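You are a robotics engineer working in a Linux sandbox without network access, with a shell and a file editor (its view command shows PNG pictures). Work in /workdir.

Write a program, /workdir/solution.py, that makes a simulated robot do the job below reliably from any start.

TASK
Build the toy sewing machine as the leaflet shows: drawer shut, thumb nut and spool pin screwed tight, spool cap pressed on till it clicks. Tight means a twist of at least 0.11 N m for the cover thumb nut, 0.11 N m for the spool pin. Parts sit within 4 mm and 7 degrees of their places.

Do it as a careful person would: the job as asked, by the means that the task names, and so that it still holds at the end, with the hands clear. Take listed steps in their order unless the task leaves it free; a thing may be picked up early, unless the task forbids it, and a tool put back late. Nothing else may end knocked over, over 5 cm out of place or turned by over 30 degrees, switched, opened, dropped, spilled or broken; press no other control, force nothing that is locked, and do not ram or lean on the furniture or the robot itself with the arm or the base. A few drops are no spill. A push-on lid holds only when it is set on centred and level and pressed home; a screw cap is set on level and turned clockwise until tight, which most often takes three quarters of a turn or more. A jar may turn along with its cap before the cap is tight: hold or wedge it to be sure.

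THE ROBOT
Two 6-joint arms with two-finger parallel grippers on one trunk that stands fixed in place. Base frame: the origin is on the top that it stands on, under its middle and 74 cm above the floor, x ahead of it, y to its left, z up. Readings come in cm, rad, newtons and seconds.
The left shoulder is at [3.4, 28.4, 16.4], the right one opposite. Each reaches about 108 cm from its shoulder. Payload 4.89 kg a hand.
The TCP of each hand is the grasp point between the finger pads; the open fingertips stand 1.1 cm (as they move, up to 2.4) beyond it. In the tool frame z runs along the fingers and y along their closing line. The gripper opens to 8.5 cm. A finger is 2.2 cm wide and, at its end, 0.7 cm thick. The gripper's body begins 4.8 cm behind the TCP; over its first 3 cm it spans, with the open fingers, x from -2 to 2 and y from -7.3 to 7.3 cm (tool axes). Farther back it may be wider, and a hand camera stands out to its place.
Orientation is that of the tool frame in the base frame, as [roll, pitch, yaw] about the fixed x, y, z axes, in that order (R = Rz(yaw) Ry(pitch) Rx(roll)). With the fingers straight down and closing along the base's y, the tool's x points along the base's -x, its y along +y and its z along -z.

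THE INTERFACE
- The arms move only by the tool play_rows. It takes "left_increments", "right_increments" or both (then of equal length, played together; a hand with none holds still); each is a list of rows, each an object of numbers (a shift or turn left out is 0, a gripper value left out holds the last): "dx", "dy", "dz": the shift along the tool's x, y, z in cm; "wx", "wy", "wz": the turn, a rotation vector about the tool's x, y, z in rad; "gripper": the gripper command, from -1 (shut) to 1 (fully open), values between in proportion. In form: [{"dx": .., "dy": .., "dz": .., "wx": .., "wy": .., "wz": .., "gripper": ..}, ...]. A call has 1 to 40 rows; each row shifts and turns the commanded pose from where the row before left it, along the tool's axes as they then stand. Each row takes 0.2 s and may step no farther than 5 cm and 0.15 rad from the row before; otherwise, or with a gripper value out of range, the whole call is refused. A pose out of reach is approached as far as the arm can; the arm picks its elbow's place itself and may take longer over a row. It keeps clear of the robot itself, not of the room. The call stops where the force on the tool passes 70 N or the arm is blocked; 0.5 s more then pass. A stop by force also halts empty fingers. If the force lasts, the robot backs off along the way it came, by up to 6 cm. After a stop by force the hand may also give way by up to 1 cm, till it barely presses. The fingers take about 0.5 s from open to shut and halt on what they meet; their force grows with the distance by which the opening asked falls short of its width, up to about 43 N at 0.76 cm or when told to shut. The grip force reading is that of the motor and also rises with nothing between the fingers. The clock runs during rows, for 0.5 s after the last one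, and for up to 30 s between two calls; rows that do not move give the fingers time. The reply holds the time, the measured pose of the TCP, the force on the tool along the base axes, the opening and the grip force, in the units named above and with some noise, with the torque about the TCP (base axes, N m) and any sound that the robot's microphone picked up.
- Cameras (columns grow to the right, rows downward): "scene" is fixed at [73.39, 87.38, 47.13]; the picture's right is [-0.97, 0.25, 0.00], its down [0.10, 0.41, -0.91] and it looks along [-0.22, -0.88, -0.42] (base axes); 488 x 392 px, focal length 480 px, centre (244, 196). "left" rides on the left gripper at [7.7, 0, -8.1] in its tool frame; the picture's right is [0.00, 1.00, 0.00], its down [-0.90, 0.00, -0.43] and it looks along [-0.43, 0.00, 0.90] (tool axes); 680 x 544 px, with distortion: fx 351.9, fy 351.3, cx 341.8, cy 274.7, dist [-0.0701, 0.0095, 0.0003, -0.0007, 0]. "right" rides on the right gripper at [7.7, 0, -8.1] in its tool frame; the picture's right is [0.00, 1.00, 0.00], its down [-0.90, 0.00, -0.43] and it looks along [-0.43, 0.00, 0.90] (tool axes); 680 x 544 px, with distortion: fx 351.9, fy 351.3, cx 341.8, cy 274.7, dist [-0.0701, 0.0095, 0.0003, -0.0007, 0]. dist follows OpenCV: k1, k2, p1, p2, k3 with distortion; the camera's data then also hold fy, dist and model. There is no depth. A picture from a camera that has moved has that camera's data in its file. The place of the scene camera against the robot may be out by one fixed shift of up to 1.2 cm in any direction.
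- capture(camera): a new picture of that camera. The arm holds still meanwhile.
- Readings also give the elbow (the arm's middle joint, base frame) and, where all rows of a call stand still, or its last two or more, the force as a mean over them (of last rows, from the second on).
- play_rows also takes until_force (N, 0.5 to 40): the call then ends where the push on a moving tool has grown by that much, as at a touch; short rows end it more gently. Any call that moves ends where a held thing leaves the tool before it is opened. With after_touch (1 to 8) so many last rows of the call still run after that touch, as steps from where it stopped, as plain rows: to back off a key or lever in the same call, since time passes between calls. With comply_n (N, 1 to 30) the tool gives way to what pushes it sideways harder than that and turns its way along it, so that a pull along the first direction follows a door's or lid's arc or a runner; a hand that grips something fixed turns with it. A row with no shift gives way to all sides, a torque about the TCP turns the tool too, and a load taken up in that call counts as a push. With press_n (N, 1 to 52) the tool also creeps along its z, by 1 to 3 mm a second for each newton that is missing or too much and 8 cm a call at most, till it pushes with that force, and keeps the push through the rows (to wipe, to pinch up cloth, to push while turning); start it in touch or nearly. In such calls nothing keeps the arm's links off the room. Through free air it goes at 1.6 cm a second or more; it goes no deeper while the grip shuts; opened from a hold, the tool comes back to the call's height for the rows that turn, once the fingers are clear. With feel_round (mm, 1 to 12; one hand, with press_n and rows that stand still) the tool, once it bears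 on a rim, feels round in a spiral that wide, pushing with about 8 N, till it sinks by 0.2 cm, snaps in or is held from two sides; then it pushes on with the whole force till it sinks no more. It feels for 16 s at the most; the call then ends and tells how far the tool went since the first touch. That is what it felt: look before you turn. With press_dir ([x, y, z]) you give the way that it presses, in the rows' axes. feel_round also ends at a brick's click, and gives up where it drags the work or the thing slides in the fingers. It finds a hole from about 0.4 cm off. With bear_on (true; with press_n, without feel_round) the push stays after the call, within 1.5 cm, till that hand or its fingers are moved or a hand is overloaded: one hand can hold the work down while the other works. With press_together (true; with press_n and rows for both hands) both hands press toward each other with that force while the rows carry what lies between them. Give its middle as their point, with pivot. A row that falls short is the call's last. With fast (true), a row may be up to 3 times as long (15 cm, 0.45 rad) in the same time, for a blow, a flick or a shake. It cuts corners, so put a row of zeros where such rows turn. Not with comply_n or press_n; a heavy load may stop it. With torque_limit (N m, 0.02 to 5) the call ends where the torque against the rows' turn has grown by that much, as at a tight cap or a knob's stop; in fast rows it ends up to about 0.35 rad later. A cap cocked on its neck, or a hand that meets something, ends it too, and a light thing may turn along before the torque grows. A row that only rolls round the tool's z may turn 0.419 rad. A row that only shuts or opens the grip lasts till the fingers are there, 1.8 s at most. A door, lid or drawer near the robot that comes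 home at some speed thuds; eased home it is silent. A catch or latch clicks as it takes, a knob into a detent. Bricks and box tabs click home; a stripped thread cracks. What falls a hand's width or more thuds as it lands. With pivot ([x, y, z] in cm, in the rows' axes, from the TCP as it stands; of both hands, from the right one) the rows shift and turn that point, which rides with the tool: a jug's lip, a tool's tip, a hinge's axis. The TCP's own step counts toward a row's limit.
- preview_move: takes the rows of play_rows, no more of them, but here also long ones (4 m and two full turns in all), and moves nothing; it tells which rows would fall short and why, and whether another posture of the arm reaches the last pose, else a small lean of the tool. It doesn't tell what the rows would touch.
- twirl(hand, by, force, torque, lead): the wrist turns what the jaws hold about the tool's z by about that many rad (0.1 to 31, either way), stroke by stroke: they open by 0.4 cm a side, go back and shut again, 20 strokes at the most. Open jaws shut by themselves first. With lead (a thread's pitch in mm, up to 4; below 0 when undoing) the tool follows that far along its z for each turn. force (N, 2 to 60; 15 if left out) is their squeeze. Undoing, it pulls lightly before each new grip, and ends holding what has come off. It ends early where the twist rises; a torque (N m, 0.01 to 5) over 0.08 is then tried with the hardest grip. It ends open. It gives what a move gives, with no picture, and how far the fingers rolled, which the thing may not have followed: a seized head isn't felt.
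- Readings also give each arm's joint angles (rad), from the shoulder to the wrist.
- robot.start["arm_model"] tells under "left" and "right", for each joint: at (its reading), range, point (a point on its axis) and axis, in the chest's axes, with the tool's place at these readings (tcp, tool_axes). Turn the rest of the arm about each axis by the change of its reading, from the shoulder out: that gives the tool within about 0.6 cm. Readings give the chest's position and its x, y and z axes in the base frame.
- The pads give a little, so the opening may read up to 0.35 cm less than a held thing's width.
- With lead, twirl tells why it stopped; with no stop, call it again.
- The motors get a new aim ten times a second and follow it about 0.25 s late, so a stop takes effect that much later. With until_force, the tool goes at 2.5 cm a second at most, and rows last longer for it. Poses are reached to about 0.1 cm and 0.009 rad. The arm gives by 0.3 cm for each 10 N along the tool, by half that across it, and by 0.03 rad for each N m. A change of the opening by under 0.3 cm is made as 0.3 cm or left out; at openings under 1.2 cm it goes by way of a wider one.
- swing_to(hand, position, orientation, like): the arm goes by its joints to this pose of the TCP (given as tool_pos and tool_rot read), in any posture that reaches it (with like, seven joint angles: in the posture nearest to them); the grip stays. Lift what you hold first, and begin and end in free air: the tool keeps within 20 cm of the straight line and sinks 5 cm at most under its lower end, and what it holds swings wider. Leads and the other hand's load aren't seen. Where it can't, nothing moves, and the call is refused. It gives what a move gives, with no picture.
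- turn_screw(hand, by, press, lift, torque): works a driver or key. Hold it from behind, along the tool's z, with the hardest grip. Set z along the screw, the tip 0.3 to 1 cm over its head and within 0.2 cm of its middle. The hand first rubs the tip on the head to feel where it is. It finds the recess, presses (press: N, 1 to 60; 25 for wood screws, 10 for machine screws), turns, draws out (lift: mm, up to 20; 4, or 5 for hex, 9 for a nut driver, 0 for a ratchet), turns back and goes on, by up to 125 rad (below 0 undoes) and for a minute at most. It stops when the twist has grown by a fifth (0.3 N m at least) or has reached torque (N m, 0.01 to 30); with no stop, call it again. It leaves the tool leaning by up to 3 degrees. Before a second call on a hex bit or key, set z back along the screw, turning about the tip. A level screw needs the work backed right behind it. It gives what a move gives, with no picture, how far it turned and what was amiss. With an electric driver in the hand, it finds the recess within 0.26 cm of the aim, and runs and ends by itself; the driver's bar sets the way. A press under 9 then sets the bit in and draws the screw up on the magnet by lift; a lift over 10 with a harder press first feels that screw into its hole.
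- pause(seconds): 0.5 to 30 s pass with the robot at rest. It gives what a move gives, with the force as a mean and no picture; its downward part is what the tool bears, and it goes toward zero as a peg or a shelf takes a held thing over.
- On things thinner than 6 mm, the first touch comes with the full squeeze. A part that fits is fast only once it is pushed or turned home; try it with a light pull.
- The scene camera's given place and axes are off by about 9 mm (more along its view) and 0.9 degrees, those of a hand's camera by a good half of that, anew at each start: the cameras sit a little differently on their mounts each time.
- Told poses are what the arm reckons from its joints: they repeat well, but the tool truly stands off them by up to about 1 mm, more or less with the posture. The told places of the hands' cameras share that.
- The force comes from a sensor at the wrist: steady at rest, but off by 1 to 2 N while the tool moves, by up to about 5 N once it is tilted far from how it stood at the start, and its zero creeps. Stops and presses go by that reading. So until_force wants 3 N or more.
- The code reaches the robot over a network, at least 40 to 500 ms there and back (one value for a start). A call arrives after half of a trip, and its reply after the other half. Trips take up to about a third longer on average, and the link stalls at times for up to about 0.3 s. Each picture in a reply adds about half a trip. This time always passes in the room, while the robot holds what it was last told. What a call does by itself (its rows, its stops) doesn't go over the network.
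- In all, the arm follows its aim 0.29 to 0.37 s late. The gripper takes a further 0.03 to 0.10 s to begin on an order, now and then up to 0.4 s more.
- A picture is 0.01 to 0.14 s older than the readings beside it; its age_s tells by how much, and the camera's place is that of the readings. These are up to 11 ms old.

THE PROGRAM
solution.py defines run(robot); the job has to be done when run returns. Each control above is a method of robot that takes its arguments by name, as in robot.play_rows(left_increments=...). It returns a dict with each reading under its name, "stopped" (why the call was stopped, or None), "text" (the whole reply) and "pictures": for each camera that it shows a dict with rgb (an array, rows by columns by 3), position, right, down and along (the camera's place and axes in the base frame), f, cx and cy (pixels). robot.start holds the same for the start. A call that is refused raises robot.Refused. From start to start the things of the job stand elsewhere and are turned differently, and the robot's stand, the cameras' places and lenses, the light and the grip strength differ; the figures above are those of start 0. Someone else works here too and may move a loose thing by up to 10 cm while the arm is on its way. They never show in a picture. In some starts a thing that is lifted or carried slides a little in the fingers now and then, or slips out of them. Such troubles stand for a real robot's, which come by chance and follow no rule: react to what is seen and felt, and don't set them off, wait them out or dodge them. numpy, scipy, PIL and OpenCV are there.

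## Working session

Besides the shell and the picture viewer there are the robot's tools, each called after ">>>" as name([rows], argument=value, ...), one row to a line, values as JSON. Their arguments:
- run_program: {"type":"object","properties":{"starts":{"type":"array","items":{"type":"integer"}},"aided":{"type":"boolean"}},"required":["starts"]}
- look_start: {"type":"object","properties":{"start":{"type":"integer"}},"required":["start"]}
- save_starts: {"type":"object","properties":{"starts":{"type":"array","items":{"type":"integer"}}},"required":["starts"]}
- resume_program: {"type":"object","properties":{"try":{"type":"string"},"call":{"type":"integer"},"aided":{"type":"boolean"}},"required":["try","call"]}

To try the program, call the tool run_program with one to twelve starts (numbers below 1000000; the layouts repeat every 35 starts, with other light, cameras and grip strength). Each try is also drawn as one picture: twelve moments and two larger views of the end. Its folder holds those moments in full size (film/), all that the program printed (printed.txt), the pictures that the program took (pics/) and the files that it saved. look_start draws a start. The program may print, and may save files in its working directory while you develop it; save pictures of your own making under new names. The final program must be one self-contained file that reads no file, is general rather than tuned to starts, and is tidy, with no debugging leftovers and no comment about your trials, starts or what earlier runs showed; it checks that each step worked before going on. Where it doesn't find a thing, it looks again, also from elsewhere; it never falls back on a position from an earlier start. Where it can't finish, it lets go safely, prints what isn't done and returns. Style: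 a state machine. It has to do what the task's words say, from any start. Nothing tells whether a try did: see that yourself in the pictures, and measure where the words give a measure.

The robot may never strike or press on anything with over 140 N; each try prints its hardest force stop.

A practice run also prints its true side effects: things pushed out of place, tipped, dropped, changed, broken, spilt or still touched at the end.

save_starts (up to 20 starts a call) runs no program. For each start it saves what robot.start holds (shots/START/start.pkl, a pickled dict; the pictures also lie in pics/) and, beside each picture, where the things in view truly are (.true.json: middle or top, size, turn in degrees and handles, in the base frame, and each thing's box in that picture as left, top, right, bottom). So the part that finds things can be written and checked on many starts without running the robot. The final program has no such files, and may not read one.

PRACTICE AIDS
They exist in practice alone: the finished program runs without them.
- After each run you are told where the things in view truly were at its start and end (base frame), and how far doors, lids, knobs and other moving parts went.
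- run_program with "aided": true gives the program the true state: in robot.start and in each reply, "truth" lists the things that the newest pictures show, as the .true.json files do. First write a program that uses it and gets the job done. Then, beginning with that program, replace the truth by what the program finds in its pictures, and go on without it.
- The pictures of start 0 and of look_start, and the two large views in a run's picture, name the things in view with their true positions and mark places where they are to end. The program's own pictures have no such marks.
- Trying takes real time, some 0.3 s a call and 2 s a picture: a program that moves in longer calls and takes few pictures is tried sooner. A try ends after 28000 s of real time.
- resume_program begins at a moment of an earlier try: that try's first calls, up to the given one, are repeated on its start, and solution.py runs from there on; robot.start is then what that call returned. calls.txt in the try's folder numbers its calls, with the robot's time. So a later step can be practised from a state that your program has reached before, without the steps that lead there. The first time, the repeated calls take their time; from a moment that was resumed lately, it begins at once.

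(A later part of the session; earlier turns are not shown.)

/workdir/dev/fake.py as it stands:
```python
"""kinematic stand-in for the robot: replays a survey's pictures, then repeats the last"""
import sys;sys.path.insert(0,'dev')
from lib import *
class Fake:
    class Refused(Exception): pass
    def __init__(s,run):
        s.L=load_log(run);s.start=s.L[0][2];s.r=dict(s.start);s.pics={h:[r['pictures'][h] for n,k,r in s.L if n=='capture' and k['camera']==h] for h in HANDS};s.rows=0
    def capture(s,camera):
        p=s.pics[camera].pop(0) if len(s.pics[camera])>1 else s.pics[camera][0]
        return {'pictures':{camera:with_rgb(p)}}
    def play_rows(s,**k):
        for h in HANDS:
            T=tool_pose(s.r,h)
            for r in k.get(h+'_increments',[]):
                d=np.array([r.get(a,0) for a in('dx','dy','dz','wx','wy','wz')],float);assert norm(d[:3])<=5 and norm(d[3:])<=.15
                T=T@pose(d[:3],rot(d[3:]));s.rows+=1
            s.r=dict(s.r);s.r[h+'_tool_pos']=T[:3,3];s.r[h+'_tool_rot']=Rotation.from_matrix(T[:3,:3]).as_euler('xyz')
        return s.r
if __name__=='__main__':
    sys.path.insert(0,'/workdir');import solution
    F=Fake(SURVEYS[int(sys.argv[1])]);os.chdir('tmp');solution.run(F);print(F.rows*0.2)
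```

```bash
cd /workdir && sed -n 371,700p dev/src/80_job.py
```

```text
        if stopped or not self.holds():
            raise Trouble('it did not come away')

    def lift(self):
        self.raise_load()
        return self.carry

    def withdraw(self):
        self.raise_load()
        return self.choose_grip

    def carry(self):
        self.room.go(self.plan.hand, self.tool_for(shifted(self.plan.end, self.plan.path)))
        if not self.holds():
            raise Trouble('it slipped on the way')
        return self.align

    def align(self):
        """See from two sides how the part sits in the fingers and where its seat is."""
        plan, part, hand = self.plan, self.part, self.plan.hand
        others, views = self.others, [self.rig.look(hand)]
        points = thinned(self.body.skin, 0.7)
        near = np.min([body.distance(points, 9) for body in (self.machine if plan.final else others)], 0)
        for _ in range(2 if plan.final else 1):
            views += self.room.look(points[near < near.min() + 3], views, [other(hand)], (13, 26), (0.15, 0.9))
        views[0] = self.rig.look(hand)
        self.room.without()
        drift = self.track_machine(views) if plan.final else 0
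        expected = self.body.pose
        guesses = np.array([expected, *[hunt(part.shape, expected[None], views, others, r)[0] for r in (0.2, 0.5)]])
        poses, support, _ = refine(part.shape, guesses, views, others, (5, 4, 3, 2))
        dbg('held', support, len(views))
        if support.max() < 0.2 or not self.holds():
            raise Trouble('it is not to be seen in the fingers')
        self.body.pose = part.nearest(poses[np.argmax(support + [0.03, 0, 0])], expected)
        groups = [([self.body], (0.2, 0.2, 0.2, 0.1, 0.1, 0.1))]
        if plan.final:
            host = self.bodies[part.host]
            groups.append(([b for b in self.machine if b is not host or part.host == 'base'], LEVEL))
            if part.host != 'base':
                groups.append(([host], LOOSE))
        moved = [body for bodies, _ in groups for body in bodies]
        adjust(groups, views, [body for body in others if body not in moved], (8, 5, 4, 3, 2, 2))
        dbg('aligned: in tool', twist_between(*inv(self.rig.tool(hand)) @ [expected, self.body.pose]))
        self.note_held(self.body.pose)
        shift, angle = part.apart(expected, self.body.pose)
        if drift > 0.8 or shift > 0.3 or angle > 0.1:
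            raise Trouble('it has slid in the fingers, or its seat has moved')
        if not plan.final:
            return self.set_down
        return self.hook if part.name == 'cover' else self.insert if self.way[2] > 0.5 else self.steady

    def set_down(self):
        hand = self.plan.hand
        self.rig.slide(hand, self.tool_for(shifted(self.plan.end, 0.4 * EZ)), 0.3)
        self.rig.slide(hand, self.tool_for(self.plan.end), 0.1, until_force=5)
        self.let_go()
        if len(self.failed) > self.MOST_TRIES:
            raise Trouble('no grip will do')
        return self.note_aside if self.aside else self.locate

    def note_aside(self):
        """See how the part lies now, and go back to the one that it was in the way of."""
        frame, score = best_fit(self.part, self.body.pose[None], self.study(self.body, 2), self.others)
        dbg('laid aside', score)
        if score > 0.2:
            self.body.pose = frame
        else:
            self.find_near(self.part.name)
        return self.next_part

    def lay_back(self):
        """Take the held part back to where it was picked up."""
        hand, tool = self.plan.hand, self.failed[-1].start @ self.failed[-1].grip.tool
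        tools = shifted(tool, spread(2, 16, 1)[:, None] * EZ)
        self.room.go(hand, tools[np.argmax(self.room.way_room(hand, tools).min(0) > 0.5)])
        self.rig.slide(hand, tool, 0.15, until_force=5)
        self.let_go()

    def put_back(self):
        self.lay_back()
        return self.locate

    # ---- states: fitting a part

    def steady(self):
        """Hold the base down with the free hand, since the part comes from the side."""
        ends = [self.tool_for(self.seat(), above) for above in (self.part.short, self.part.depth + HOVER)]
        spots = grid([-4.5, -2, 0.5], spread(-9, 9, 1.5), [3.4])
        self.holder = self.reach_out(touches(
            self.room, [other(self.plan.hand)], put(self.bodies['base'].pose, spots), -EZ, -0.6, (), ends,
            0.12 * np.abs(spots[:, 1] - self.part.seat[1, 3] / 2)))
        if self.holder:
            self.rig.slide(self.holder, shifted(self.rig.aims[self.holder], (0.1 - HOVER) * EZ), 0.2, until_force=5)
            self.rig.press(self.holder, -EZ, 20, 8, bear_on=True)
            dbg('steadied', put(inv(self.bodies['base'].pose), self.rig.tool(self.holder)[None, :3, 3]), self.rig.force(self.holder))
        return self.insert

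    def hook(self):
        """Start the cover on the arm's stud and the base's rod.

        The arm droops until it is clamped, so its stud leans away from the rod.  The cover is
        tipped on to the stud, draws it upright, and only then comes down on the rod.
        """
        stud, rod = put(self.bodies['arm'].pose, STUD_TOP)[0], put(self.bodies['base'].pose, ROD_TOP)[0]
        span, apart = ROD_TOP[0, 1] - STUD_TOP[0, 1], (rod - stud) * [1, 1, 0]
        level = np.array([np.cross(unit(apart), EZ), unit(apart), EZ]).T
        mouth = put(inv(self.part.seat), STUD_TOP)[0] * [1, 1, 0]
        tip, drawn = (rod[2] - stud[2] + 0.65) / span, stud + apart - span * unit(apart)
        for place, height, angle in ((stud, 0.7, tip), (stud, 0.3, tip), (stud, -0.45, tip), (drawn, -0.42, tip),
                                     (drawn, -0.5, tip / 2), (drawn, -0.65, 0)):
            frame = pose(place + height * EZ, level @ rot(angle * EX)) @ pose(-mouth)
            stopped = self.rig.slide(self.plan.hand, self.tool_for(frame), 0.08, until_force=5)
            dbg('hook', height, angle, norm(apart), np.array(self.offset()), self.rig.force(self.plan.hand))
            if stopped:
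                raise Trouble('it does not go on the studs')
        return self.insert

    def advance(self, above, step):
        """Lead the part along the way to its seat until it is so far short of it.  Gives whether it got there."""
        if self.offset()[0] > above + 0.12:
            force = 5 if self.holder or self.way[2] > 0.5 else 3.2
            self.rig.slide(self.plan.hand, self.tool_for(self.seat(), above), step, until_force=force)
            dbg('advance', above, np.array(self.offset()), self.rig.force(self.plan.hand))
        if not self.holds():
            raise Trouble('it slipped at its seat')
        return self.offset()[0] < max(above + 0.22, 0.36)

    def feel(self):
        """Feel round for the seat.  If the part sinks, that tells where it truly is in the fingers."""
        hand, before = self.plan.hand, self.offset()[0]
        if self.holder or self.way[2] > 0.5:
            self.rig.press(hand, -self.way, 5, 3, feel_round=2.5)
        dbg('felt', np.array(self.offset()), self.rig.force(hand))
        if self.offset()[0] > max(before - 0.2, 0.36):
            raise Trouble('it does not go into its seat')
        skin = self.body.skin
        tip = put(inv(self.body.pose), skin[skin @ self.way < min(skin @ self.way) + 0.3]).mean(0)
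        miss = (put(self.seat(), tip[None]) - put(self.body.pose, tip[None]))[0]
        self.note_held(shifted(self.body.pose, miss - self.way * (miss @ self.way)))

    def insert(self):
        part = self.part
        for above, step in ((part.depth + 0.7, 0.3), (part.depth + 0.3, 0.15), (part.depth - 0.6, 0.1),
                            (1.1, 0.35), (0, 0.12)):
            above = max(above, part.short)
            if not self.advance(above, step):
                self.feel()
        if self.offset()[0] > part.short + 0.36 and not self.advance(part.short, 0.1):
            raise Trouble('it sticks short of its seat')
        return {'screw': self.screw, 'click': self.click}.get(part.finish, self.release)

    def screw(self):
        """Turn the part down its thread until the twist is enough, and try that once more."""
        rig, hand = self.rig, self.plan.hand
        self.room.park(other(hand))
        self.room.without()
        self.room.loads.pop(hand)
        rig.grip(hand, self.plan.grip.width + LET_GO)
        seat, tool = self.seat(), rig.aims[hand]
        axis = seat[:3, 2] * np.sign(seat[:3, 2] @ tool[:3, 2])
        place = seat[:3, 3] + axis * (axis @ (tool - seat)[:3, 3])
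        rig.slide(hand, pose(place, swing(tool[:3, 2], axis) @ tool[:3, :3]), 0.1)
        tight = 0
        for _ in range(7):
            stopped = rig.call('twirl', hand=hand, by=25, force=25, torque=self.TIGHT, lead=1.5)
            rig.reckon(hand, rig.tool(hand))
            dbg('twirled', (rig.tool(hand) - tool)[:3, 3], rig.force(hand))
            tight = tight + 1 if 'torque asked' in (stopped or '') else 0
            if tight == 2:
                self.fastened.add(self.part.name)
                break
        self.body.pose = seat
        return self.release

    def click(self):
        self.rig.press(self.plan.hand, -self.way, 25, 12)
        dbg('pressed', np.array(self.offset()), self.rig.force(self.plan.hand))
        if self.rig.clicked():
            self.fastened.add(self.part.name)
        return self.release

    def let_go(self):
        hand = self.plan.hand
        self.room.without()
        self.room.loads.pop(hand, None)
        self.rig.grip(hand, max(self.plan.grip.width + LET_GO, self.rig.gap(hand)))
        self.rig.slide(hand, backed(self.rig.tool(hand), STANDOFF), 0.8)
        self.unhand_base()

    def unhand_base(self):
        if self.holder:
            self.rig.slide(self.holder, shifted(self.rig.tool(self.holder), STANDOFF * EZ), 0.4)
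        self.holder = None

    def release(self):
        self.let_go()
        if self.part.finish == 'click' and self.part.name not in self.fastened:
            return self.press
        return self.push if self.part.finish == 'shut' else self.check

    def outermost(self):
        """The middle of the part's face that looks away from its seat."""
        skin = self.body.skin
        return skin[skin @ self.way > max(skin @ self.way) - 0.1].mean(0)

    def push(self):
        """Slide the part the rest of its way with the fingertips."""
        left = self.offset()[0]
        hand = self.point_at(self.outermost(), -self.way, left, self.part.name)
        start = shifted(self.rig.aims[hand], -HOVER * self.way)
        if not self.rig.slide(hand, shifted(start, -self.way * (left - 0.4)), 0.25, still=0, until_force=4):
            self.rig.slide(hand, shifted(start, -self.way * (left + 0.2)), 0.06, until_force=4)
        dbg('pushed', left, (start - self.rig.tool(hand))[:3, 3] @ self.way, self.rig.force(hand))
        self.body.pose = self.seat()
        self.rig.slide(hand, shifted(self.rig.tool(hand), 2 * self.way), 0.6)
        return self.check

    def press(self):
        """Press on the part with the fingertips, harder each time, until it clicks."""
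        hand = self.point_at(self.outermost(), -self.way, 0.3, self.part.name)
        self.rig.slide(hand, shifted(self.rig.aims[hand], -HOVER * self.way), 0.15, until_force=4)
        for force in (35, 52):
            self.rig.press(hand, -self.way, force, 12)
            dbg('fingertip press', self.rig.force(hand))
            if self.rig.clicked():
                break
        self.fastened.add(self.part.name)
        self.rig.slide(hand, shifted(self.rig.tool(hand), 2.5 * self.way), 0.3)
        return self.check

    def square_arm(self):
        """The arm has play on the pillar: set its head square over the base before the pin clamps it."""
        arm, base = self.bodies['arm'], self.bodies['base']
        upper = [self.bodies[name] for name in ('arm', 'shaft', 'cover', 'nut')]
        for _ in range(4):
            views = self.study(arm, 2)
            self.track_machine(views)
            lower = [body for body in self.machine if body not in upper]
            adjust([(lower, LEVEL), *[([body], LOOSE) for body in upper]], views,
                   self.room.without('base', *self.seated), (10, 7, 5, 3, 2, 2))
            miss = put(inv(base.pose) @ arm.pose, ARM_HEAD)[0, 0]
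            dbg('arm head', miss)
            if abs(miss) < 0.13:
                break
            side = np.sign(miss) * base.pose[:3, 0]
            hand = self.point_at(put(arm.pose, ARM_HEAD)[0] + side * arm.shape.hi[0], -side, abs(miss), 'arm')
            start = self.rig.aims[hand]
            self.rig.slide(hand, shifted(start, -side * (HOVER + abs(miss))), 0.1, until_force=5)
            self.rig.slide(hand, start, 0.5)
        return self.locate

    def check(self):
        """See that the part sits in its seat."""
        views = self.study(self.body, 2)
        self.track_machine(views)
        shape, others = self.part.shape, self.others
        if self.part.host != 'base':
            adjust([([self.bodies[self.part.host]], LOOSE)], views, self.room.without(self.part.host), (8, 5, 3, 2))
        guided = shifted(self.seat(), spread(-0.12, self.part.depth, 0.06)[:, None] * self.way)
        guided = guided[[np.argmax(edge_support(shape, guided, views, others, blur=1.5)[0])]]
        fits = [refine(shape, guided, views, others, (3, 2, 2), GUIDED),
                refine(shape, hunt(shape, np.array([self.body.pose, *guided]), views, others, 0.3), views, others)]
        poses, support, _ = map(np.concatenate, zip(*fits))
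        self.body.pose = poses[np.argmax(support * [1.35, 1, 1])]
        dbg('check', support, *self.offset())
        if support.max() < 0.2 or not self.guided():
            raise Trouble('it is not in its seat')
        if not self.home():
            raise Trouble('it is not home')
        if not self.fast():
            raise Trouble('it is not fast')
        self.seated.append(self.part.name)
        self.tries = 0
        return self.next_part

    def review(self):
        """Look once more at a part that may have slid out meanwhile."""
        self.part = PARTS[self.to_review.pop()]
        self.seated.remove(self.part.name)
        return self.check

    # ---- states: trouble and the end

    def recover(self):
        if not self.part:
            return self.survey
        self.unhand_base()
        if self.room.loads and self.holds():
            return self.withdraw
        lost = self.lost or bool(self.room.loads)
        if self.plan:
            self.let_go()
        self.plan = None
        if self.tries % 4 == 0:
            return self.resurvey
        if lost:
            return self.search
        sideways = not self.aside and self.way[2] < 0.5 and self.part.name in self.bodies
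        return self.push if sideways and self.guided() and self.tries % 3 else self.locate

    def finish(self):
        """Let go, set the leaflet back where it stood and take the hands away."""
        halts = Trouble, self.rig.robot.Refused
        for step in (self.unhand_base, self.raise_load, self.lay_back, self.let_go):
            with contextlib.suppress(*halts):
                if self.room.loads:
                    step()
        for _ in range(3):
            with contextlib.suppress(*halts):
                if self.leaflet_y is not None and norm(self.room.leaflet_shift(self.leaflet_y)) > 2:
                    self.move_leaflet(self.leaflet_y)
        for hand in HANDS:
            with contextlib.suppress(*halts):
                self.room.make_way(hand)
        missing = [name for name in PARTS if name not in self.seated]
        print('Not done: ' + ', '.join(missing) if missing else 'The sewing machine is built.')


def run(robot):
    Job(robot).run()
```

```bash
cd /workdir && cat dev/src/40_hand.py && cat dev/t_drop.py && cat dev/mk.sh && cat tmp/opt.py && cat dev/shim.py
```

```text
# ------------------------------------------------------------ hands and arms

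HANDS = ('left', 'right')
OPEN = 8.5
CAMERA_PLACE, CAMERA_LEAN = np.array([7.7, 0, -8.1]), 0.445
DOWN = np.diag([-1.0, 1, -1])
PALM = Box((-2, 2), (-2.4, 2.4), (-6.2, -4.7), 'dark')


def finger_tip(gap):
    """How far the fingertips stand beyond the TCP at an opening."""
    return np.sqrt(5.75 ** 2 - (gap / 2 - 0.57) ** 2) - 3.3


def pad_boxes(gap):
    tip = finger_tip(gap)
    return [Box((-1.1, 1.1), (s * gap / 2, s * (gap / 2 + 0.75)), (tip - 3.75, tip), 'dark') for s in (-1, 1)]


def hand_shape(gap):
    return _hand_shape(round(float(gap) * 20) / 20)


@functools.lru_cache(None)
def _hand_shape(gap):
    tip, face = finger_tip(gap), gap / 2
    links = [(0.75, face + 0.7, face + 1.35, tip - 3.8, tip - 0.6), (0.75, face, face + 2.0, tip - 4.3, tip - 3.6),
             (1.4, face + 0.2, face + 3.1, tip - 6.5, tip - 4.3), (1.4, 2.5, 5.8 + 0.33 * face, -9.6, tip - 6.5)]
    for t in (0, 0.25, 0.5, 0.75):
        y, z = (1 - t) * np.array([face + 0.75, tip - 4.45]) + t * np.array([1.32, -7.75])
        links.append((1.95, y - 0.6, y + 0.6, z - 0.9, z + 0.6))
    boxes = [Box((-x, x), (s * y0, s * y1), (z0, z1), 'dark') for x, y0, y1, z0, z1 in links for s in (-1, 1)]
    return Shape(*pad_boxes(gap), *boxes,
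                 PALM, Box((-2, 2), (-3.8, 3.8), (-8.2, -6.2), 'dark'), peg(0, 0, 3.85, -16, -7.9, 'dark'),
                 Box((-5.9, -3), (-1.9, 1.9), (-12.2, -7.8), 'dark'),
                 Box((3, 7), (-0.8, 0.8), (-12.6, -9.4), 'dark'),
                 Box((6.4, 10.2), (-1.6, 1.6), (-11.3, -7.5), 'dark'), step=0.55)


def thinned(points, apart):
    """Some of the points, the outermost first, such that each of the rest has one that near."""
    points = points[np.argsort(-norm(points - points.mean(0)), kind='stable')]
    tree, kept = KDTree(points), np.ones(len(points), bool)
    for i, point in enumerate(points):
        if kept[i]:
            kept[tree.query_ball_point(point, apart)] = False
            kept[i] = True
    return points[kept]


@functools.lru_cache(None)
def hand_probes(shape, rough):
    """Points on a hand and how much room each wants beyond itself."""
    skin, tip = shape.skin[shape.skin[:, 2] > -13], shape.hi[2]
    low, high = skin[:, 2] > tip - 0.01, skin[:, 2] < -5.2
    spacings = (1.0, 2.0, 3.5) if rough else (0.05, 0.7, 1.0)
    groups = [thinned(skin[which], apart) for which, apart in zip((low, ~low & ~high, high), spacings)]
    return np.vstack([np.c_[points, np.full(len(points), margin)] for points, margin in zip(groups, (0, 0.1, 0.65))])


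def hand_balls(gap):
    """Balls that enclose a hand beyond its arm's own: centres and radii."""
    sides = [(0, s * y, z, r) for s in (-1, 1)
             for y, z, r in ((4, -7.5, 3.6), (gap / 2 + 1, -3.5, 2.6), (gap / 2 + 0.4, 0, 2.2))]
    return np.array([(8.3, 0, -9.4, 3), (5, 0, -11, 2), (-4.2, 0, -10, 3.1), *sides])


class Arm:
    """Joint angles and the room that an arm takes, for its elbow-up posture."""

    RADII = np.repeat([6.1, 5.2, 6.3, 4.6, 4.4, 4.2, 4.2], [1, 10, 3, 10, 4, 4, 5])
    SHUNNED = 2.8   # how much farther the robot keeps itself from an upper arm

    def __init__(self, model, chest):
        self.side = np.sign(model['point'][0][1])
        self.mirror = np.array([1, self.side, 1])
        points = (np.array(model['point']) + chest) * self.mirror
        across = np.array([np.sin(model['at'][0]), np.cos(model['at'][0]), 0])
        self.foot = points[0]
        self.offsets = (points[[1, 3, 5]] - self.foot) @ across
        self.upper = norm(np.cross(points[3] - points[1], across))
        self.fore = norm(points[4] - points[3])
        reach = (np.array(model['tcp']) + chest) * self.mirror - points[5]
        self.hand = abs(reach @ (model['axis'][6] * self.mirror))
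        self.wrist = np.sqrt(reach @ reach - self.hand ** 2)
        self.limits = np.array(model['range'])[[0, 1, 3, 4, 5, 6]] + [0.06, -0.06]
        self.limits[2, 0] = 0.35
        self.limits[3] = -0.2, 3.1
        self.limits[4] = 0.3, np.pi - 0.3

    def posture(self, tools):
        """For tool poses: joint angles, centres of the arm's balls, and how far the joints are from their limits."""
        x, z = tools[:, :3, 0] * self.mirror, tools[:, :3, 2] * self.mirror
        flange = tools[:, :3, 3] * self.mirror - self.hand * z - self.foot
        away = np.hypot(flange[:, 0], flange[:, 1])
        pan = np.arcsin(np.clip(self.offsets[2] / away, -1, 1)) - np.arctan2(flange[:, 1], flange[:, 0])
        out, across = np.c_[np.cos(pan), -np.sin(pan), 0 * pan], np.c_[np.sin(pan), np.cos(pan), 0 * pan]
        link = unit(np.cross(z, across))
        wrist = flange - self.wrist * link
        far, high = dot(wrist, out), wrist[:, 2]
        cosine = (far ** 2 + high ** 2 - self.upper ** 2 - self.fore ** 2) / (2 * self.upper * self.fore)
        bend = np.arccos(np.clip(cosine, -1, 1))
        lean = np.arctan2(far, high) - np.arctan2(self.fore * np.sin(bend), self.upper + self.fore * np.cos(bend))
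        joints = np.c_[pan, lean, bend, lean + bend + np.arctan2(link[:, 2], dot(link, out)),
                       np.arccos(np.clip(-dot(z, across), -1, 1)),
                       np.arctan2(dot(np.cross(link, x), z), -dot(link, x))]
        elbow = self.upper * (out * np.sin(lean)[:, None] + EZ * np.cos(lean)[:, None])
        inner, outer, last = (across * offset for offset in self.offsets)
        links = [(1.15 * inner, inner, 1), (inner, inner + elbow, 10), (1.1 * inner + elbow, outer + elbow, 3),
                 (outer + elbow, wrist - last + outer, 10), (wrist - 1.1 * last, wrist, 4),
                 (wrist - 2 * link, flange, 4), (flange - 2 * z, flange + 10 * z, 5)]
        balls = np.concatenate([np.linspace(a, b, n, axis=1) for a, b, n in links], 1)
        slack = np.minimum(joints - self.limits[:, 0], self.limits[:, 1] - joints).min(1)
        return joints, (balls + self.foot) * self.mirror, np.minimum(slack, away / 16 - 1)

    def between(self, start, end, step=4.5):
        """Tool poses, a row apart, that lead from start to end inside the wrist's range."""
        ends = np.array([start, end])
        joints = self.posture(ends)[0]
        leans = rotvec([swing(-EZ, tool[:3, 2]) for tool in ends])
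        level = rot(-leans) @ ends[:, :3, :3] @ DOWN
        yaws = np.arctan2(level[:, 1, 0], level[:, 0, 0])
        yaws += 2 * np.pi * np.round((self.side * (joints[:, 5] - joints[:, 0]) - yaws) / (2 * np.pi))
        count = 1 + int(norm(end[:3, 3] - start[:3, 3]) / step)
        while True:
            place, lean, yaw = (np.linspace(*a, count + 1) for a in (ends[:, :3, 3], leans, yaws[:, None] * EZ))
            axes = rot(lean) @ rot(yaw) @ DOWN
            if norm(rotvec(inv(axes[:-1]) @ axes[1:])).max() < min(0.14, 0.1 * step):
                return pose(place, axes)[1:]
            count += 1


class Rig:
    """The robot's controls, in terms of poses and openings."""

    def __init__(self, robot):
        self.robot, self.reading = robot, robot.start
        self.arms = {h: Arm(robot.start['arm_model'][h], robot.start['chest position']) for h in HANDS}
        self.mounts = {h: np.zeros(6) for h in HANDS}
        self.greys = {h: np.ones(3, np.float32) for h in HANDS}
        self.aims = {h: self.tool(h) for h in HANDS}

    def tool(self, hand):
        turn = Rotation.from_euler('xyz', self.reading[f'{hand}_tool_rot'])
        return pose(self.reading[f'{hand}_tool_pos'], turn.as_matrix())

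    def gap(self, hand):
        return min(max(self.reading[f'{hand}_finger_gap'], 0), OPEN)

    def force(self, hand):
        return np.array(self.reading.get(f'{hand}_mean force', self.reading[f'{hand}_wrist_force']))

    def clicked(self):
        return any(sound in str(self.reading.get('heard')) for sound in ('snap', 'click'))

    def body(self, hand):
        return Body(hand_shape(self.gap(hand)), self.tool(hand))

    def call(self, control, **arguments):
        self.reading = getattr(self.robot, control)(**arguments)
        return self.reading['stopped']

    def follow(self, hand, tools, still=0, gap=None, **options):
        """Lead a hand through tool poses.  Gives why it stopped, or None."""
        tools = np.array([self.aims[hand], *tools])
        rows = [dict(zip(('dx', 'dy', 'dz', 'wx', 'wy', 'wz'), map(float, [*s[:3, 3], *rotvec(s[:3, :3])])))
                for s in inv(tools[:-1]) @ tools[1:]] + [{} for _ in range(still)]
        if gap is not None:
            rows[0]['gripper'] = float(np.clip(2 * gap / OPEN - 1, -1, 1))
        for first in range(0, len(rows), 40):
            if self.call('play_rows', **{f'{hand}_increments': rows[first:first + 40]}, **options):
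                break
        self.reckon(hand, tools[-1])
        return self.reading['stopped']

    def reckon(self, hand, meant):
        """Keep track of the commanded pose, round which the measured one scatters."""
        miss = twist_between(meant, self.tool(hand))
        strayed = self.reading['stopped'] or norm(miss * np.repeat([1, 15], 3)) > 0.2
        self.aims[hand] = nudged(meant, miss * (1 if strayed else 0.25))

    def press(self, hand, way, force, rows, **options):
        """Creep along a direction until the hand pushes with a force."""
        way = list(map(float, way @ self.aims[hand][:3, :3]))
        return self.follow(hand, [], still=rows, press_n=force, press_dir=way, **options)

    def slide(self, hand, end, step, still=2, **options):
        """Move a hand straight to a pose, by so much in each row."""
        start = self.aims[hand]
        twist = twist_between(start, end)
        count = 1 + int(max(norm(twist[:3]) / step, norm(twist[3:]) / min(0.06, step / 5)))
        tools = nudged(start, np.linspace(0, 1, count + 1)[1:, None] * twist)
        return self.follow(hand, tools, still, **options)

    def grip(self, hand, gap):
        self.follow(hand, [], still=3, gap=gap)

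    def look(self, hand):
        picture = self.robot.capture(camera=hand)['pictures'][hand]
        return View(picture, self.mounts[hand], self.greys[hand], [self.body(h) for h in HANDS])


"""drop each part at random places in the scene of its step and see whether the planner gets it home"""
import sys;sys.path.insert(0,'dev')
from t_plan import *
def rest(p,dice,room,xy):
    others=room.without(p.name)
    R=rot(EZ*dice.uniform(0,7))@SQUARE_TURNS[dice.integers(24)]
    if p.round and dice.random()<0.4: R=rot(EZ*dice.uniform(0,7))@[np.eye(3),HALF_TURN_X][dice.integers(2)]
    size=np.abs(R)@p.shape.size
    if size[2]>1.8*size[:2].min() and not(p.name=='pin' and R[2,2]>.9): return
    if p.plugged and R[2,2]>0.5: return
    if abs(R[2,2])<0.1 and p.name in('shaft','needle bar','presser bar'): R=rot(np.cross(R[:,2],EZ)*{'shaft':.19}.get(p.name,.045))@R
    f=centred(p.shape,(*xy,0),R);sk=put(f,p.shape.skin[::2]);zs=np.arange(22,0,-0.1)
    c=room.clearance(sk+zs[:,None,None]*EZ,0,others);f=shifted(f,EZ*zs[np.argmax(c<0.05)])
    sk=put(f,p.shape.skin);touch=sk[np.min([sk[:,2]]+[b.distance(sk,1) for b in others],0)<0.15]
    cen=Body(p.shape,f).centre
    if len(touch)<2 or (sk[:,2].min()>1.2 and (norm((touch.mean(0)-cen)[:2])>0.3 or len(touch)<6)) or touch[:,2].max()>sk[:,2].min()+0.3: return
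    return f
def trial(k):
    dice=np.random.default_rng(k);names=sys.argv[2:] or list(PARTS);n=names[k%len(names)];p=PARTS[n];i=int(dice.integers(24));room=scene(i);done=[]
    for m,q in PARTS.items():
        if m==n: break
        room.bodies[m].pose=room.bodies['base'].pose@q.seat;done.append(m)
    seat=room.bodies['base'].pose@p.seat
    if n=='drawer':
        for m in list(PARTS)[2:]:
            if Body(DRAWER_WAY,room.bodies['base'].pose).distance(room.bodies[m].skin,1).min()<0: room.bodies.pop(m)
    while True:
        t=dice.uniform(0,1);xy=(room.bodies[n].centre*(1-t)+t*seat[:3,3])[:2]+dice.normal(0,5,2)
        f=rest(p,dice,room,xy)
        if f is not None and room.bodies['leaflet'].distance(put(f,p.shape.skin),1).min()>0.2 and xy[0]>room.bodies['leaflet'].pose[0,3]-6: break
    room.bodies[n].pose=f;out=f'{k} L{i} {n} at {put(inv(room.bodies["base"].pose),room.bodies[n].centre[None])[0].round(1)} {room.bodies[n].centre[:2].round()} up {f[2,:3].round(1)}:';failed=[]
    if os.environ.get('KEEP'): return room,p,done,seat
    for s in range(5):
        pl=Planner(room,p,done,failed).plan(seat);failed.append(pl)
        if not pl: return 'NONE '+out
        out+=f' {pl.hand[0]}{pl.cost:.1f}'
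        if pl.final: return ('ok ' if s<3 else 'LONG ')+out
        room.bodies[n].pose=settled(p.shape,pl.end,[room.bodies['mat']])
    return 'LOOP '+out
if __name__=='__main__':
    for p in PARTS.values(): grips(p)
    for r in pmap(trial,eval('['+sys.argv[1]+']')): print(r,flush=True)
#!/bin/bash
# mk.sh [extra files]: development build
cd /workdir && cat dev/src/*.py "$@" dev/shim.py > solution.py && python3 -m py_compile solution.py && wc -l solution.py
_MAXTRIES = 9


# ---- development shim
import pickle as _pickle, time as _time, traceback as _tb
_run = run
def _strip(r):
    r = dict(r)
    r['pictures'] = {c: {k: v for k, v in p.items() if k != 'rgb'} for c, p in (r.get('pictures') or {}).items()}
    return r
class _Logger:
    def __init__(s, robot):
        s._r = robot; s.start = robot.start; s.Refused = robot.Refused; s.log = [('start', {}, _strip(robot.start))]
    def __getattr__(s, name):
        def f(**k):
            try:
                r = getattr(s._r, name)(**k)
            except s.Refused as e:
                s.log.append((name, k, {'refused': str(e)})); raise
            s.log.append((name, k, _strip(r)))
            odd = [l for l in r.get('text', '').split('\n') if l.strip() and not l.startswith(('time', 'left_', 'right_', 'chest', 'truth')) and 'joints allow' not in l]
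            if name != 'capture' and (odd or r.get('stopped')):
                h = k.get('hand') or ('left' if 'left_increments' in k else 'right')
                dbg('  >>', name, {a: b for a, b in k.items() if 'incre' not in a}, ' / '.join(odd)[:500] or r.get('stopped'), 'F', r[h + '_wrist_force'], 'gap', r[h + '_finger_gap'])
            return r
        return f
def run(robot):
    global _LOG
    _LOG = _Logger(robot)
    try:
        _run(_LOG)
    except Exception as e:
        print('dev stop' if str(e) == 'dev stop' else _tb.format_exc()[-900:])
    finally:
        _pickle.dump(_LOG.log, open('log.pkl', 'wb'))
        if _NOTES: open('notes.txt', 'w').write('\n'.join(_NOTES))
        if _KEPT: _pickle.dump(_KEPT, open('kept.pkl', 'wb'))
        print('calls', len(_LOG.log), 'cpu', round(_time.process_time()))
_NOTES = []; _KEPT = []
np.set_printoptions(precision=3, suppress=True, linewidth=200)
def dbg(*a):
    _NOTES.append(f'[{len(_LOG.log) - 1} {_time.process_time():.0f}s] ' + ' '.join(f'{x:.3f}' if isinstance(x, (float, np.floating)) else str(x) for x in a))
def dbg_keep(tag, data):
    _KEPT.append((len(_LOG.log) - 1, tag, _pickle.loads(_pickle.dumps(data))))

def dbg_state(job, state):
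    dbg('==', job.part.name if job.part else '', state.__name__)
    pl = job.plan
    dbg_keep('state', dict(state=state.__name__, part=job.part.name if job.part else None, poses={n: b.pose for n, b in job.bodies.items()},
        clutter=[p.at for p in job.bodies['clutter'].shape.pieces] if 'clutter' in job.bodies else None, loads=job.room.loads, mounts=job.rig.mounts, greys=job.rig.greys, seated=job.seated, fastened=job.fastened, more=dict(leaflet_y=job.leaflet_y, aside=job.aside, to_review=job.to_review),
        plan=pl and {**vars(pl), 'grip': vars(pl.grip)}))
    if job.tries >= globals().get('_MAXTRIES', 99) or (job.part and job.part.name == globals().get('_STOP')): raise RuntimeError('dev stop')
def _restore(job, K):
    shapes = dict(SHAPES, mat=MAT, base=BASE, holders=HOLDERS, leaflet=LEAFLET)
    if K['clutter']: shapes['clutter'] = Shape(*[peg(x, y, 3, 0, 8, 'yellow') for x, y in K['clutter']], step=3)
    job.bodies.update({n: Body(shapes[n], p) for n, p in K['poses'].items()})
    job.room.loads.update(K['loads']); job.seated[:] = K['seated']; job.fastened |= K.get('fastened', set()); job.part = PARTS.get(K['part'])
    for h in HANDS: job.rig.mounts[h][:] = K['mounts'][h]; job.rig.greys[h][:] = K['greys'][h]
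    vars(job).update(K.get('more', {}))
    if K['plan']: job.plan = Plan(**{'path': EZ, **K['plan'], 'grip': Grip(**K['plan']['grip'])}); job.failed = [job.plan]
```

```bash
cd /workdir && cat dev/t_plan.py; grep -v " ok" tmp/drop.txt | head -60
```

```text
import sys;sys.path.insert(0,'dev')
from dims import *
from fake import Fake
def scene(i):
    run=SURVEYS[i];P,c=pickle.load(open(run+'/found.pkl','rb'))
    F=Fake(run);room=Room(Rig(F));T=truths(F.L)
    shapes = dict(SHAPES, mat=MAT, base=BASE, holders=HOLDERS, leaflet=LEAFLET)
    room.bodies.update({n:Body(shapes[n],p) for n,p in P.items() if n!='clutter'})
    c=[p for p in c if min(room.bodies[n].distance(np.array([[*p,1.]]),9)[0] for n in PARTS)>6]
    room.bodies['clutter']=Body(Shape(*[peg(x, y, 3, 0, 8, 'yellow') for x, y in c], step=3),pose())
    for n in PARTS:
        b=room.bodies[n]
        if n in('cap','thimble','pincushion','bobbin','nut') and T[n]['tilt']<3: b.pose=centred(b.shape,T[n]['centre'])
    L=room.bodies['leaflet'];room.note=f'L{L.centre[1]:.1f}'
    s=room.leaflet_shift(0)
    if norm(s)>2: L.pose=shifted(L.pose,s);room.note+=f'>{L.centre[1]:.1f}'
    return room
def one(i):
    room=scene(i);done=[];out=f'{i} {room.note}:';t=time.time()
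    for n,p in PARTS.items():
        seat=room.bodies['base'].pose@p.seat
        if n=='drawer':
            for m,q in PARTS.items():
                if m not in('drawer','bobbin') and Body(DRAWER_WAY,room.bodies['base'].pose).distance(room.bodies[m].skin,1).min()<0:
                    pl=Planner(room,q,done,[]).plan(room.bodies['base'].pose@q.seat,True);out+=f' | ASIDE {m} '+(f'{pl.cost:.1f}' if pl else 'NONE')
                    if pl: room.bodies[m].pose=settled(q.shape,pl.end,[room.bodies['mat']])
        failed=[]
        for k in range(4):
            if len(sys.argv)>2 and n not in sys.argv[2:]: break
            t0=time.time();pl=Planner(room,p,done,failed).plan(seat);failed.append(pl)
            if not pl: out+=f' | NONE {n}';break
            a,b=pl.start@pl.grip.tool,pl.end@pl.grip.tool
            if ',' not in sys.argv[1] or pl.cost>4.5+3*(not pl.final) or (not pl.final and k) or len(sys.argv)>2: out+=f" | {n} {pl.hand[0]} {'' if pl.final else 'REST '}c{pl.cost:.1f} g{pl.grip.cost:.1f} {np.degrees(np.arccos(min(1,-a[2,2]))):.0f}/{np.degrees(np.arccos(min(1,-b[2,2]))):.0f}"
            room.bodies[n].pose=pl.end if pl.final else settled(p.shape,pl.end,[room.bodies['mat']])
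            if pl.final: break
        room.bodies[n].pose=seat;done.append(n)
    return out+f' [{time.time()-t:.0f}s]'
if __name__=='__main__':
    t=time.time();print({n:len(grips(p)) for n,p in PARTS.items()},time.time()-t)
    for r in pmap(one,eval('['+sys.argv[1]+']')): print(r,flush=True)
ok 0 L20 bobbin at [ 3.5 19.6  0.6] [49. 25.] up [0. 0. 1.]: l2.3
ok 1 L11 drawer at [ 11.5 -11.6   3.7] [ 57. -22.] up [ 0.  0. -1.]: r4.7 r1.1
ok 2 L20 plate at [  9.2 -11.8   0.4] [55. -7.] up [ 0.  0. -1.]: r2.0
ok 3 L19 pincushion at [12.7 26.1  1.5] [58. 36.] up [0. 0. 1.]: l1.5
ok 4 L17 thimble at [ 6.6 13.4  1.1] [52. 19.] up [ 0.  0. -1.]: l8.5 l4.7
ok 5 L16 pillar at [-13.1  13.8   3.9] [32. 24.] up [0. 0. 1.]: l1.1
ok 6 L10 knob at [ 6.3 24.4  1.4] [52. 24.] up [ 0. -1.  0.]: l3.0
NONE 7 L22 arm at [  0.6 -16.9   2.1] [ 46. -22.] up [1. 0. 0.]:
ok 8 L17 shaft at [-4.8 -3.5 10.4] [41.  2.] up [0. 0. 1.]: l3.6
NONE 9 L10 cover at [ -8.3 -16.    2.1] [ 37. -16.] up [1. 0. 0.]:
ok 10 L18 nut at [-12.1  23.    0.6] [33. 28.] up [0. 0. 1.]: l2.0
ok 11 L3 pin at [ 4.7 13.5  3.7] [50.  9.] up [0. 0. 1.]: r3.0 l1.1
ok 12 L14 needle bar at [-6.  16.2  0.5] [39. 21.] up [ 0. -1.  0.]: l9.1 l7.0
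ok 13 L21 presser bar at [-2.4 33.   0.5] [43. 43.] up [-1.  0.  0.]: l4.9
ok 14 L3 spool at [ 7.  14.6  2.2] [53. 10.] up [ 0.  0. -1.]: l0.7
ok 15 L22 cap at [ 9.6 -2.   0.9] [55. -7.] up [-1.  0.  0.]: r6.0 r6.1
ok 16 L12 bobbin at [-1.7 16.1  0.6] [44. 16.] up [0. 0. 1.]: l2.0
ok 17 L17 drawer at [  0.4 -19.1   3.7] [ 46. -14.] up [ 0.  0. -1.]: r4.8 r1.1
ok 18 L21 plate at [  1.4 -17.2   2.4] [47. -7.] up [1. 0. 0.]: r14.3 r6.0
ok 19 L14 pincushion at [-1.6 -1.1  5. ] [44.  4.] up [ 0. -1.  0.]: r3.7
ok 20 L21 thimble at [17.6 16.9  1.1] [63. 27.] up [ 0.  0. -1.]: l8.4 l4.5
ok 21 L7 pillar at [-7.5 22.8  2.5] [38. 28.] up [0. 1. 0.]: l2.5
ok 22 L18 knob at [ 3.6 23.5  1.4] [49. 29.] up [-1.  0.  0.]: r3.0
NONE 23 L0 arm at [ 11.5 -14.3   2.1] [52. -9.] up [-1.  0.  0.]:
ok 24 L9 shaft at [ 4.5  4.3 10.4] [50.  9.] up [0. 0. 1.]: l3.6
NONE 25 L12 cover at [  1.6 -17.2   2.1] [ 47. -17.] up [-1.  0.  0.]:
ok 26 L20 nut at [20.  34.5  0.2] [65. 40.] up [1. 0. 0.]: l6.1 l1.7
ok 27 L0 pin at [10.2 13.6  1.2] [51. 19.] up [1. 0. 0.]: l6.6 l5.8 l1.2
ok 28 L15 needle bar at [ 2.6 20.8  0.5] [48. 16.] up [1. 0. 0.]: r6.6
LOOP 29 L22 presser bar at [-8.3 39.5 -0.5] [37. 34.] up [ 0. -1.  0.]: l9.1 r9.5 l10.9 l10.9 l12.5
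ok 30 L2 spool at [-3.  21.1  1.5] [42. 26.] up [0. 1. 0.]: l2.7
ok 31 L13 cap at [13.9  0.7  0.7] [59.  1.] up [ 0.  0. -1.]: l10.6 l5.9
ok 32 L21 bobbin at [-3.2  7.6  4. ] [42. 18.] up [0. 0. 1.]: l3.0
ok 33 L21 drawer at [ 15.4 -27.8   1. ] [ 61. -18.] up [ 0. -1.  0.]: l8.3 l3.0
ok 34 L1 plate at [14.7 -6.3  0.4] [ 60. -16.] up [ 0.  0. -1.]: r1.5
ok 35 L2 pincushion at [ 8.7 12.6  1.5] [54. 18.] up [0. 0. 1.]: l1.5
ok 36 L9 thimble at [10.4  6.2  1. ] [56. 11.] up [ 0. -1.  0.]: r7.8 r1.4
ok 37 L3 pillar at [ 8.5 13.2  3.9] [54.  8.] up [0. 0. 1.]: l1.1
ok 38 L5 knob at [13.3 26.1  1.5] [59. 16.] up [ 0.  0. -1.]: l7.0 l2.9
ok 39 L23 arm at [ -7.  -18.9   3.5] [ 38. -24.] up [ 0.  0. -1.]: r5.0 r2.8
ok 40 L13 shaft at [15.8 -6.   1.6] [61. -6.] up [-0.   1.   0.2]: r1.6
ok 41 L15 cover at [  2.8 -18.8   0.7] [ 48. -24.] up [0. 0. 1.]: r1.6
ok 42 L2 nut at [ 2.  18.9  1.2] [48. 24.] up [0. 1. 0.]: l7.1 l1.7
ok 43 L12 pin at [14.1 30.2  3.7] [60. 30.] up [0. 0. 1.]: l1.1
NONE 44 L16 needle bar at [-10.5  23.5   0.5] [35. 34.] up [ 0. -1.  0.]:
LOOP 45 L22 presser bar at [-2.8 16.5  0.5] [43. 11.] up [-1. -0.  0.]: r8.9 r9.5 l10.9 l10.9 l12.5
ok 46 L12 spool at [ 8.8 -7.6  2.2] [54. -8.] up [ 0.  0. -1.]: r0.8
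ok 47 L2 cap at [ 1.9  6.6 15.3] [47. 12.] up [1. 0. 0.]: l8.5 l6.2
ok 48 L3 bobbin at [ 3.6 15.6  1. ] [49. 11.] up [ 0. -1.  0.]: l6.4 l2.0
ok 49 L1 drawer at [ 16.6 -37.2   1. ] [ 62. -47.] up [0. 1. 0.]: r1.1
ok 50 L18 plate at [  2.7 -14.4   0.4] [48. -9.] up [ 0.  0. -1.]: l3.3
ok 51 L9 pincushion at [-2.3 -8.5  5.8] [43. -4.] up [ 0.  0. -1.]: l7.0 l3.8
ok 52 L23 thimble at [13.4  3.7  1. ] [59. -1.] up [-1.  0.  0.]: l7.0 l1.5
ok 53 L18 pillar at [12.3 12.3  2.5] [58. 17.] up [ 0. -1.  0.]: l2.6
ok 54 L7 knob at [13.1 27.6  1.4] [59. 33.] up [1. 0. 0.]: l5.3
NONE 55 L23 arm at [-14.7 -30.8   2.1] [ 31. -36.] up [1. 0. 0.]:
ok 56 L8 shaft at [  5.  -16.4   1.6] [ 51. -16.] up [0.  1.  0.2]: l1.8
ok 57 L1 cover at [-0.1  2.7 15.1] [45. -7.] up [-1.  0.  0.]: l12.0 l4.3
ok 58 L12 nut at [-11.8  -3.3   0.7] [34. -3.] up [0. 0. 1.]: l1.8
ok 59 L18 pin at [13.9 23.4  3.7] [59. 28.] up [0. 0. 1.]: l1.1
```

```bash
cd /workdir && grep -v "^ok" tmp/drop.txt; grep -n "def settled" -A22 dev/src/50_find.py; ls runs | tail -12
```

```text
NONE 7 L22 arm at [  0.6 -16.9   2.1] [ 46. -22.] up [1. 0. 0.]:
NONE 9 L10 cover at [ -8.3 -16.    2.1] [ 37. -16.] up [1. 0. 0.]:
NONE 23 L0 arm at [ 11.5 -14.3   2.1] [52. -9.] up [-1.  0.  0.]:
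NONE 25 L12 cover at [  1.6 -17.2   2.1] [ 47. -17.] up [-1.  0.  0.]:
LOOP 29 L22 presser bar at [-8.3 39.5 -0.5] [37. 34.] up [ 0. -1.  0.]: l9.1 r9.5 l10.9 l10.9 l12.5
NONE 44 L16 needle bar at [-10.5  23.5   0.5] [35. 34.] up [ 0. -1.  0.]:
LOOP 45 L22 presser bar at [-2.8 16.5  0.5] [43. 11.] up [-1. -0.  0.]: r8.9 r9.5 l10.9 l10.9 l12.5
NONE 55 L23 arm at [-14.7 -30.8   2.1] [ 31. -36.] up [1. 0. 0.]:
NONE 61 L10 presser bar at [-0.5 14.8  0.5] [45. 15.] up [ 1. -0.  0.]:
NONE 71 L22 arm at [  1.4 -30.6   2.1] [ 47. -36.] up [-1.  0.  0.]:
NONE 73 L19 cover at [ -2.1 -15.3   2.1] [43. -5.] up [1. 0. 0.]:
LOOP 82 L17 plate at [-7.7 -9.9  2.4] [38. -5.] up [-1.  0.  0.]: r14.5 l15.0 l15.6 r16.3 r17.0
NONE 87 L14 arm at [-10.6  -2.4   2.1] [35.  3.] up [1. 0. 0.]:
NONE 89 L20 cover at [  4.6 -22.3   2.1] [ 50. -17.] up [-1.  0.  0.]:
LOOP 93 L22 presser bar at [-9.8 10.3  0.5] [36.  5.] up [0. 1. 0.]: l8.9 r9.5 l11.0 l11.0 l12.4
LOOP 98 L8 plate at [ 17.5 -16.3   2.4] [ 63. -16.] up [-1.  0.  0.]: r14.2 l14.9 l15.6 r16.4 l17.6
NONE 105 L6 cover at [-11.6  -5.8   2.1] [34. -1.] up [-1.  0.  0.]:
NONE 109 L13 presser bar at [-1.8 12.9  0.5] [44. 13.] up [0. 1. 0.]:
NONE 113 L6 drawer at [18.3  2.9  2.5] [64.  8.] up [1. 0. 0.]:
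NONE 121 L6 cover at [ -4.4 -25.7   2.1] [ 41. -21.] up [-1.  0.  0.]:
NONE 125 L10 presser bar at [-6.4 18.4  0.5] [39. 18.] up [0. 1. 0.]:
NONE 129 L13 drawer at [ 19.3 -27.3   2.4] [ 65. -27.] up [-1.  0.  0.]:
NONE 135 L11 arm at [ -8.3 -15.5   2.1] [ 37. -26.] up [1. 0. 0.]:
NONE 137 L11 cover at [ -3.1 -19.6   2.1] [ 42. -30.] up [1. 0. 0.]:
NONE 140 L15 needle bar at [ 9.9 10.4  0.5] [55.  5.] up [ 1. -0.  0.]:
LOOP 141 L9 presser bar at [ 1.7 24.7  0.5] [47. 30.] up [0. 1. 0.]: l9.1 l9.7 l10.4 l11.7 l11.8
NONE 145 L12 drawer at [ 12.8 -28.6   2.4] [ 58. -29.] up [1. 0. 0.]:
NONE 151 L17 arm at [  4.8 -14.7   2.1] [ 50. -10.] up [1. 0. 0.]:
NONE 153 L16 cover at [ -4.3 -14.3   2.1] [41. -4.] up [-1.  0.  0.]:
LOOP 157 L0 presser bar at [-8.1 11.5  0.5] [32. 17.] up [1. 0. 0.]: l9.3 l9.9 l11.5 l11.6 l13.0
87:def settled(shape, frame, others):
88-    """A pose set square to the level and down on what is beneath it."""
89-    up = SQUARE_TURNS[:, 2] @ frame[:3, :3].T
90-    middle = pose(put(frame, shape.centre[None])[0])
91-    frame = middle @ pose(axes=swing(up[np.argmax(up[:, 2])], EZ)) @ inv(middle) @ frame
92-    return shifted(frame, -EZ * hovering(shape, frame[None], others))
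93-
94-
95-def best_fit(part, poses, views, others, reach=0.5, rounds=2):
96-    """The best pose at rest that guesses and their lookalikes lead to, and its score from 0 to 1."""
97-    kept = poses[:0]
98-    for _ in range(rounds):
99-        poses = np.vstack([kept, hunt(part.shape, poses, views, others, reach)])
100-        poses, edges, seen = refine(part.shape, poses, views, others, (4, 3, 2))
101-        resting = 0.55 + 0.45 * np.exp(-0.5 * (hovering(part.shape, poses, others) / 0.27) ** 2)
102-        score = edges * resting * paint_support(part.shape, poses, views, others)
103-        order = np.argsort(-(score - 0.45 * score.max()) * seen)
104-        best = part.distinct(poses[order], 2)
105-        poses = np.vstack([best[0] @ part.lookalikes, best[1:]])
106-        kept = np.array([*best, *[settled(part.shape, frame, others) for frame in poses]])
107-        if score.max() < 0.1:
108-            break
109-    return best[0], score[order[0]]
019_start19
020_start19
021_start0
021_start1
021_start12
021_start13
021_start19
022_start13
023_start0
023_start12
023_start13
023_start19
```

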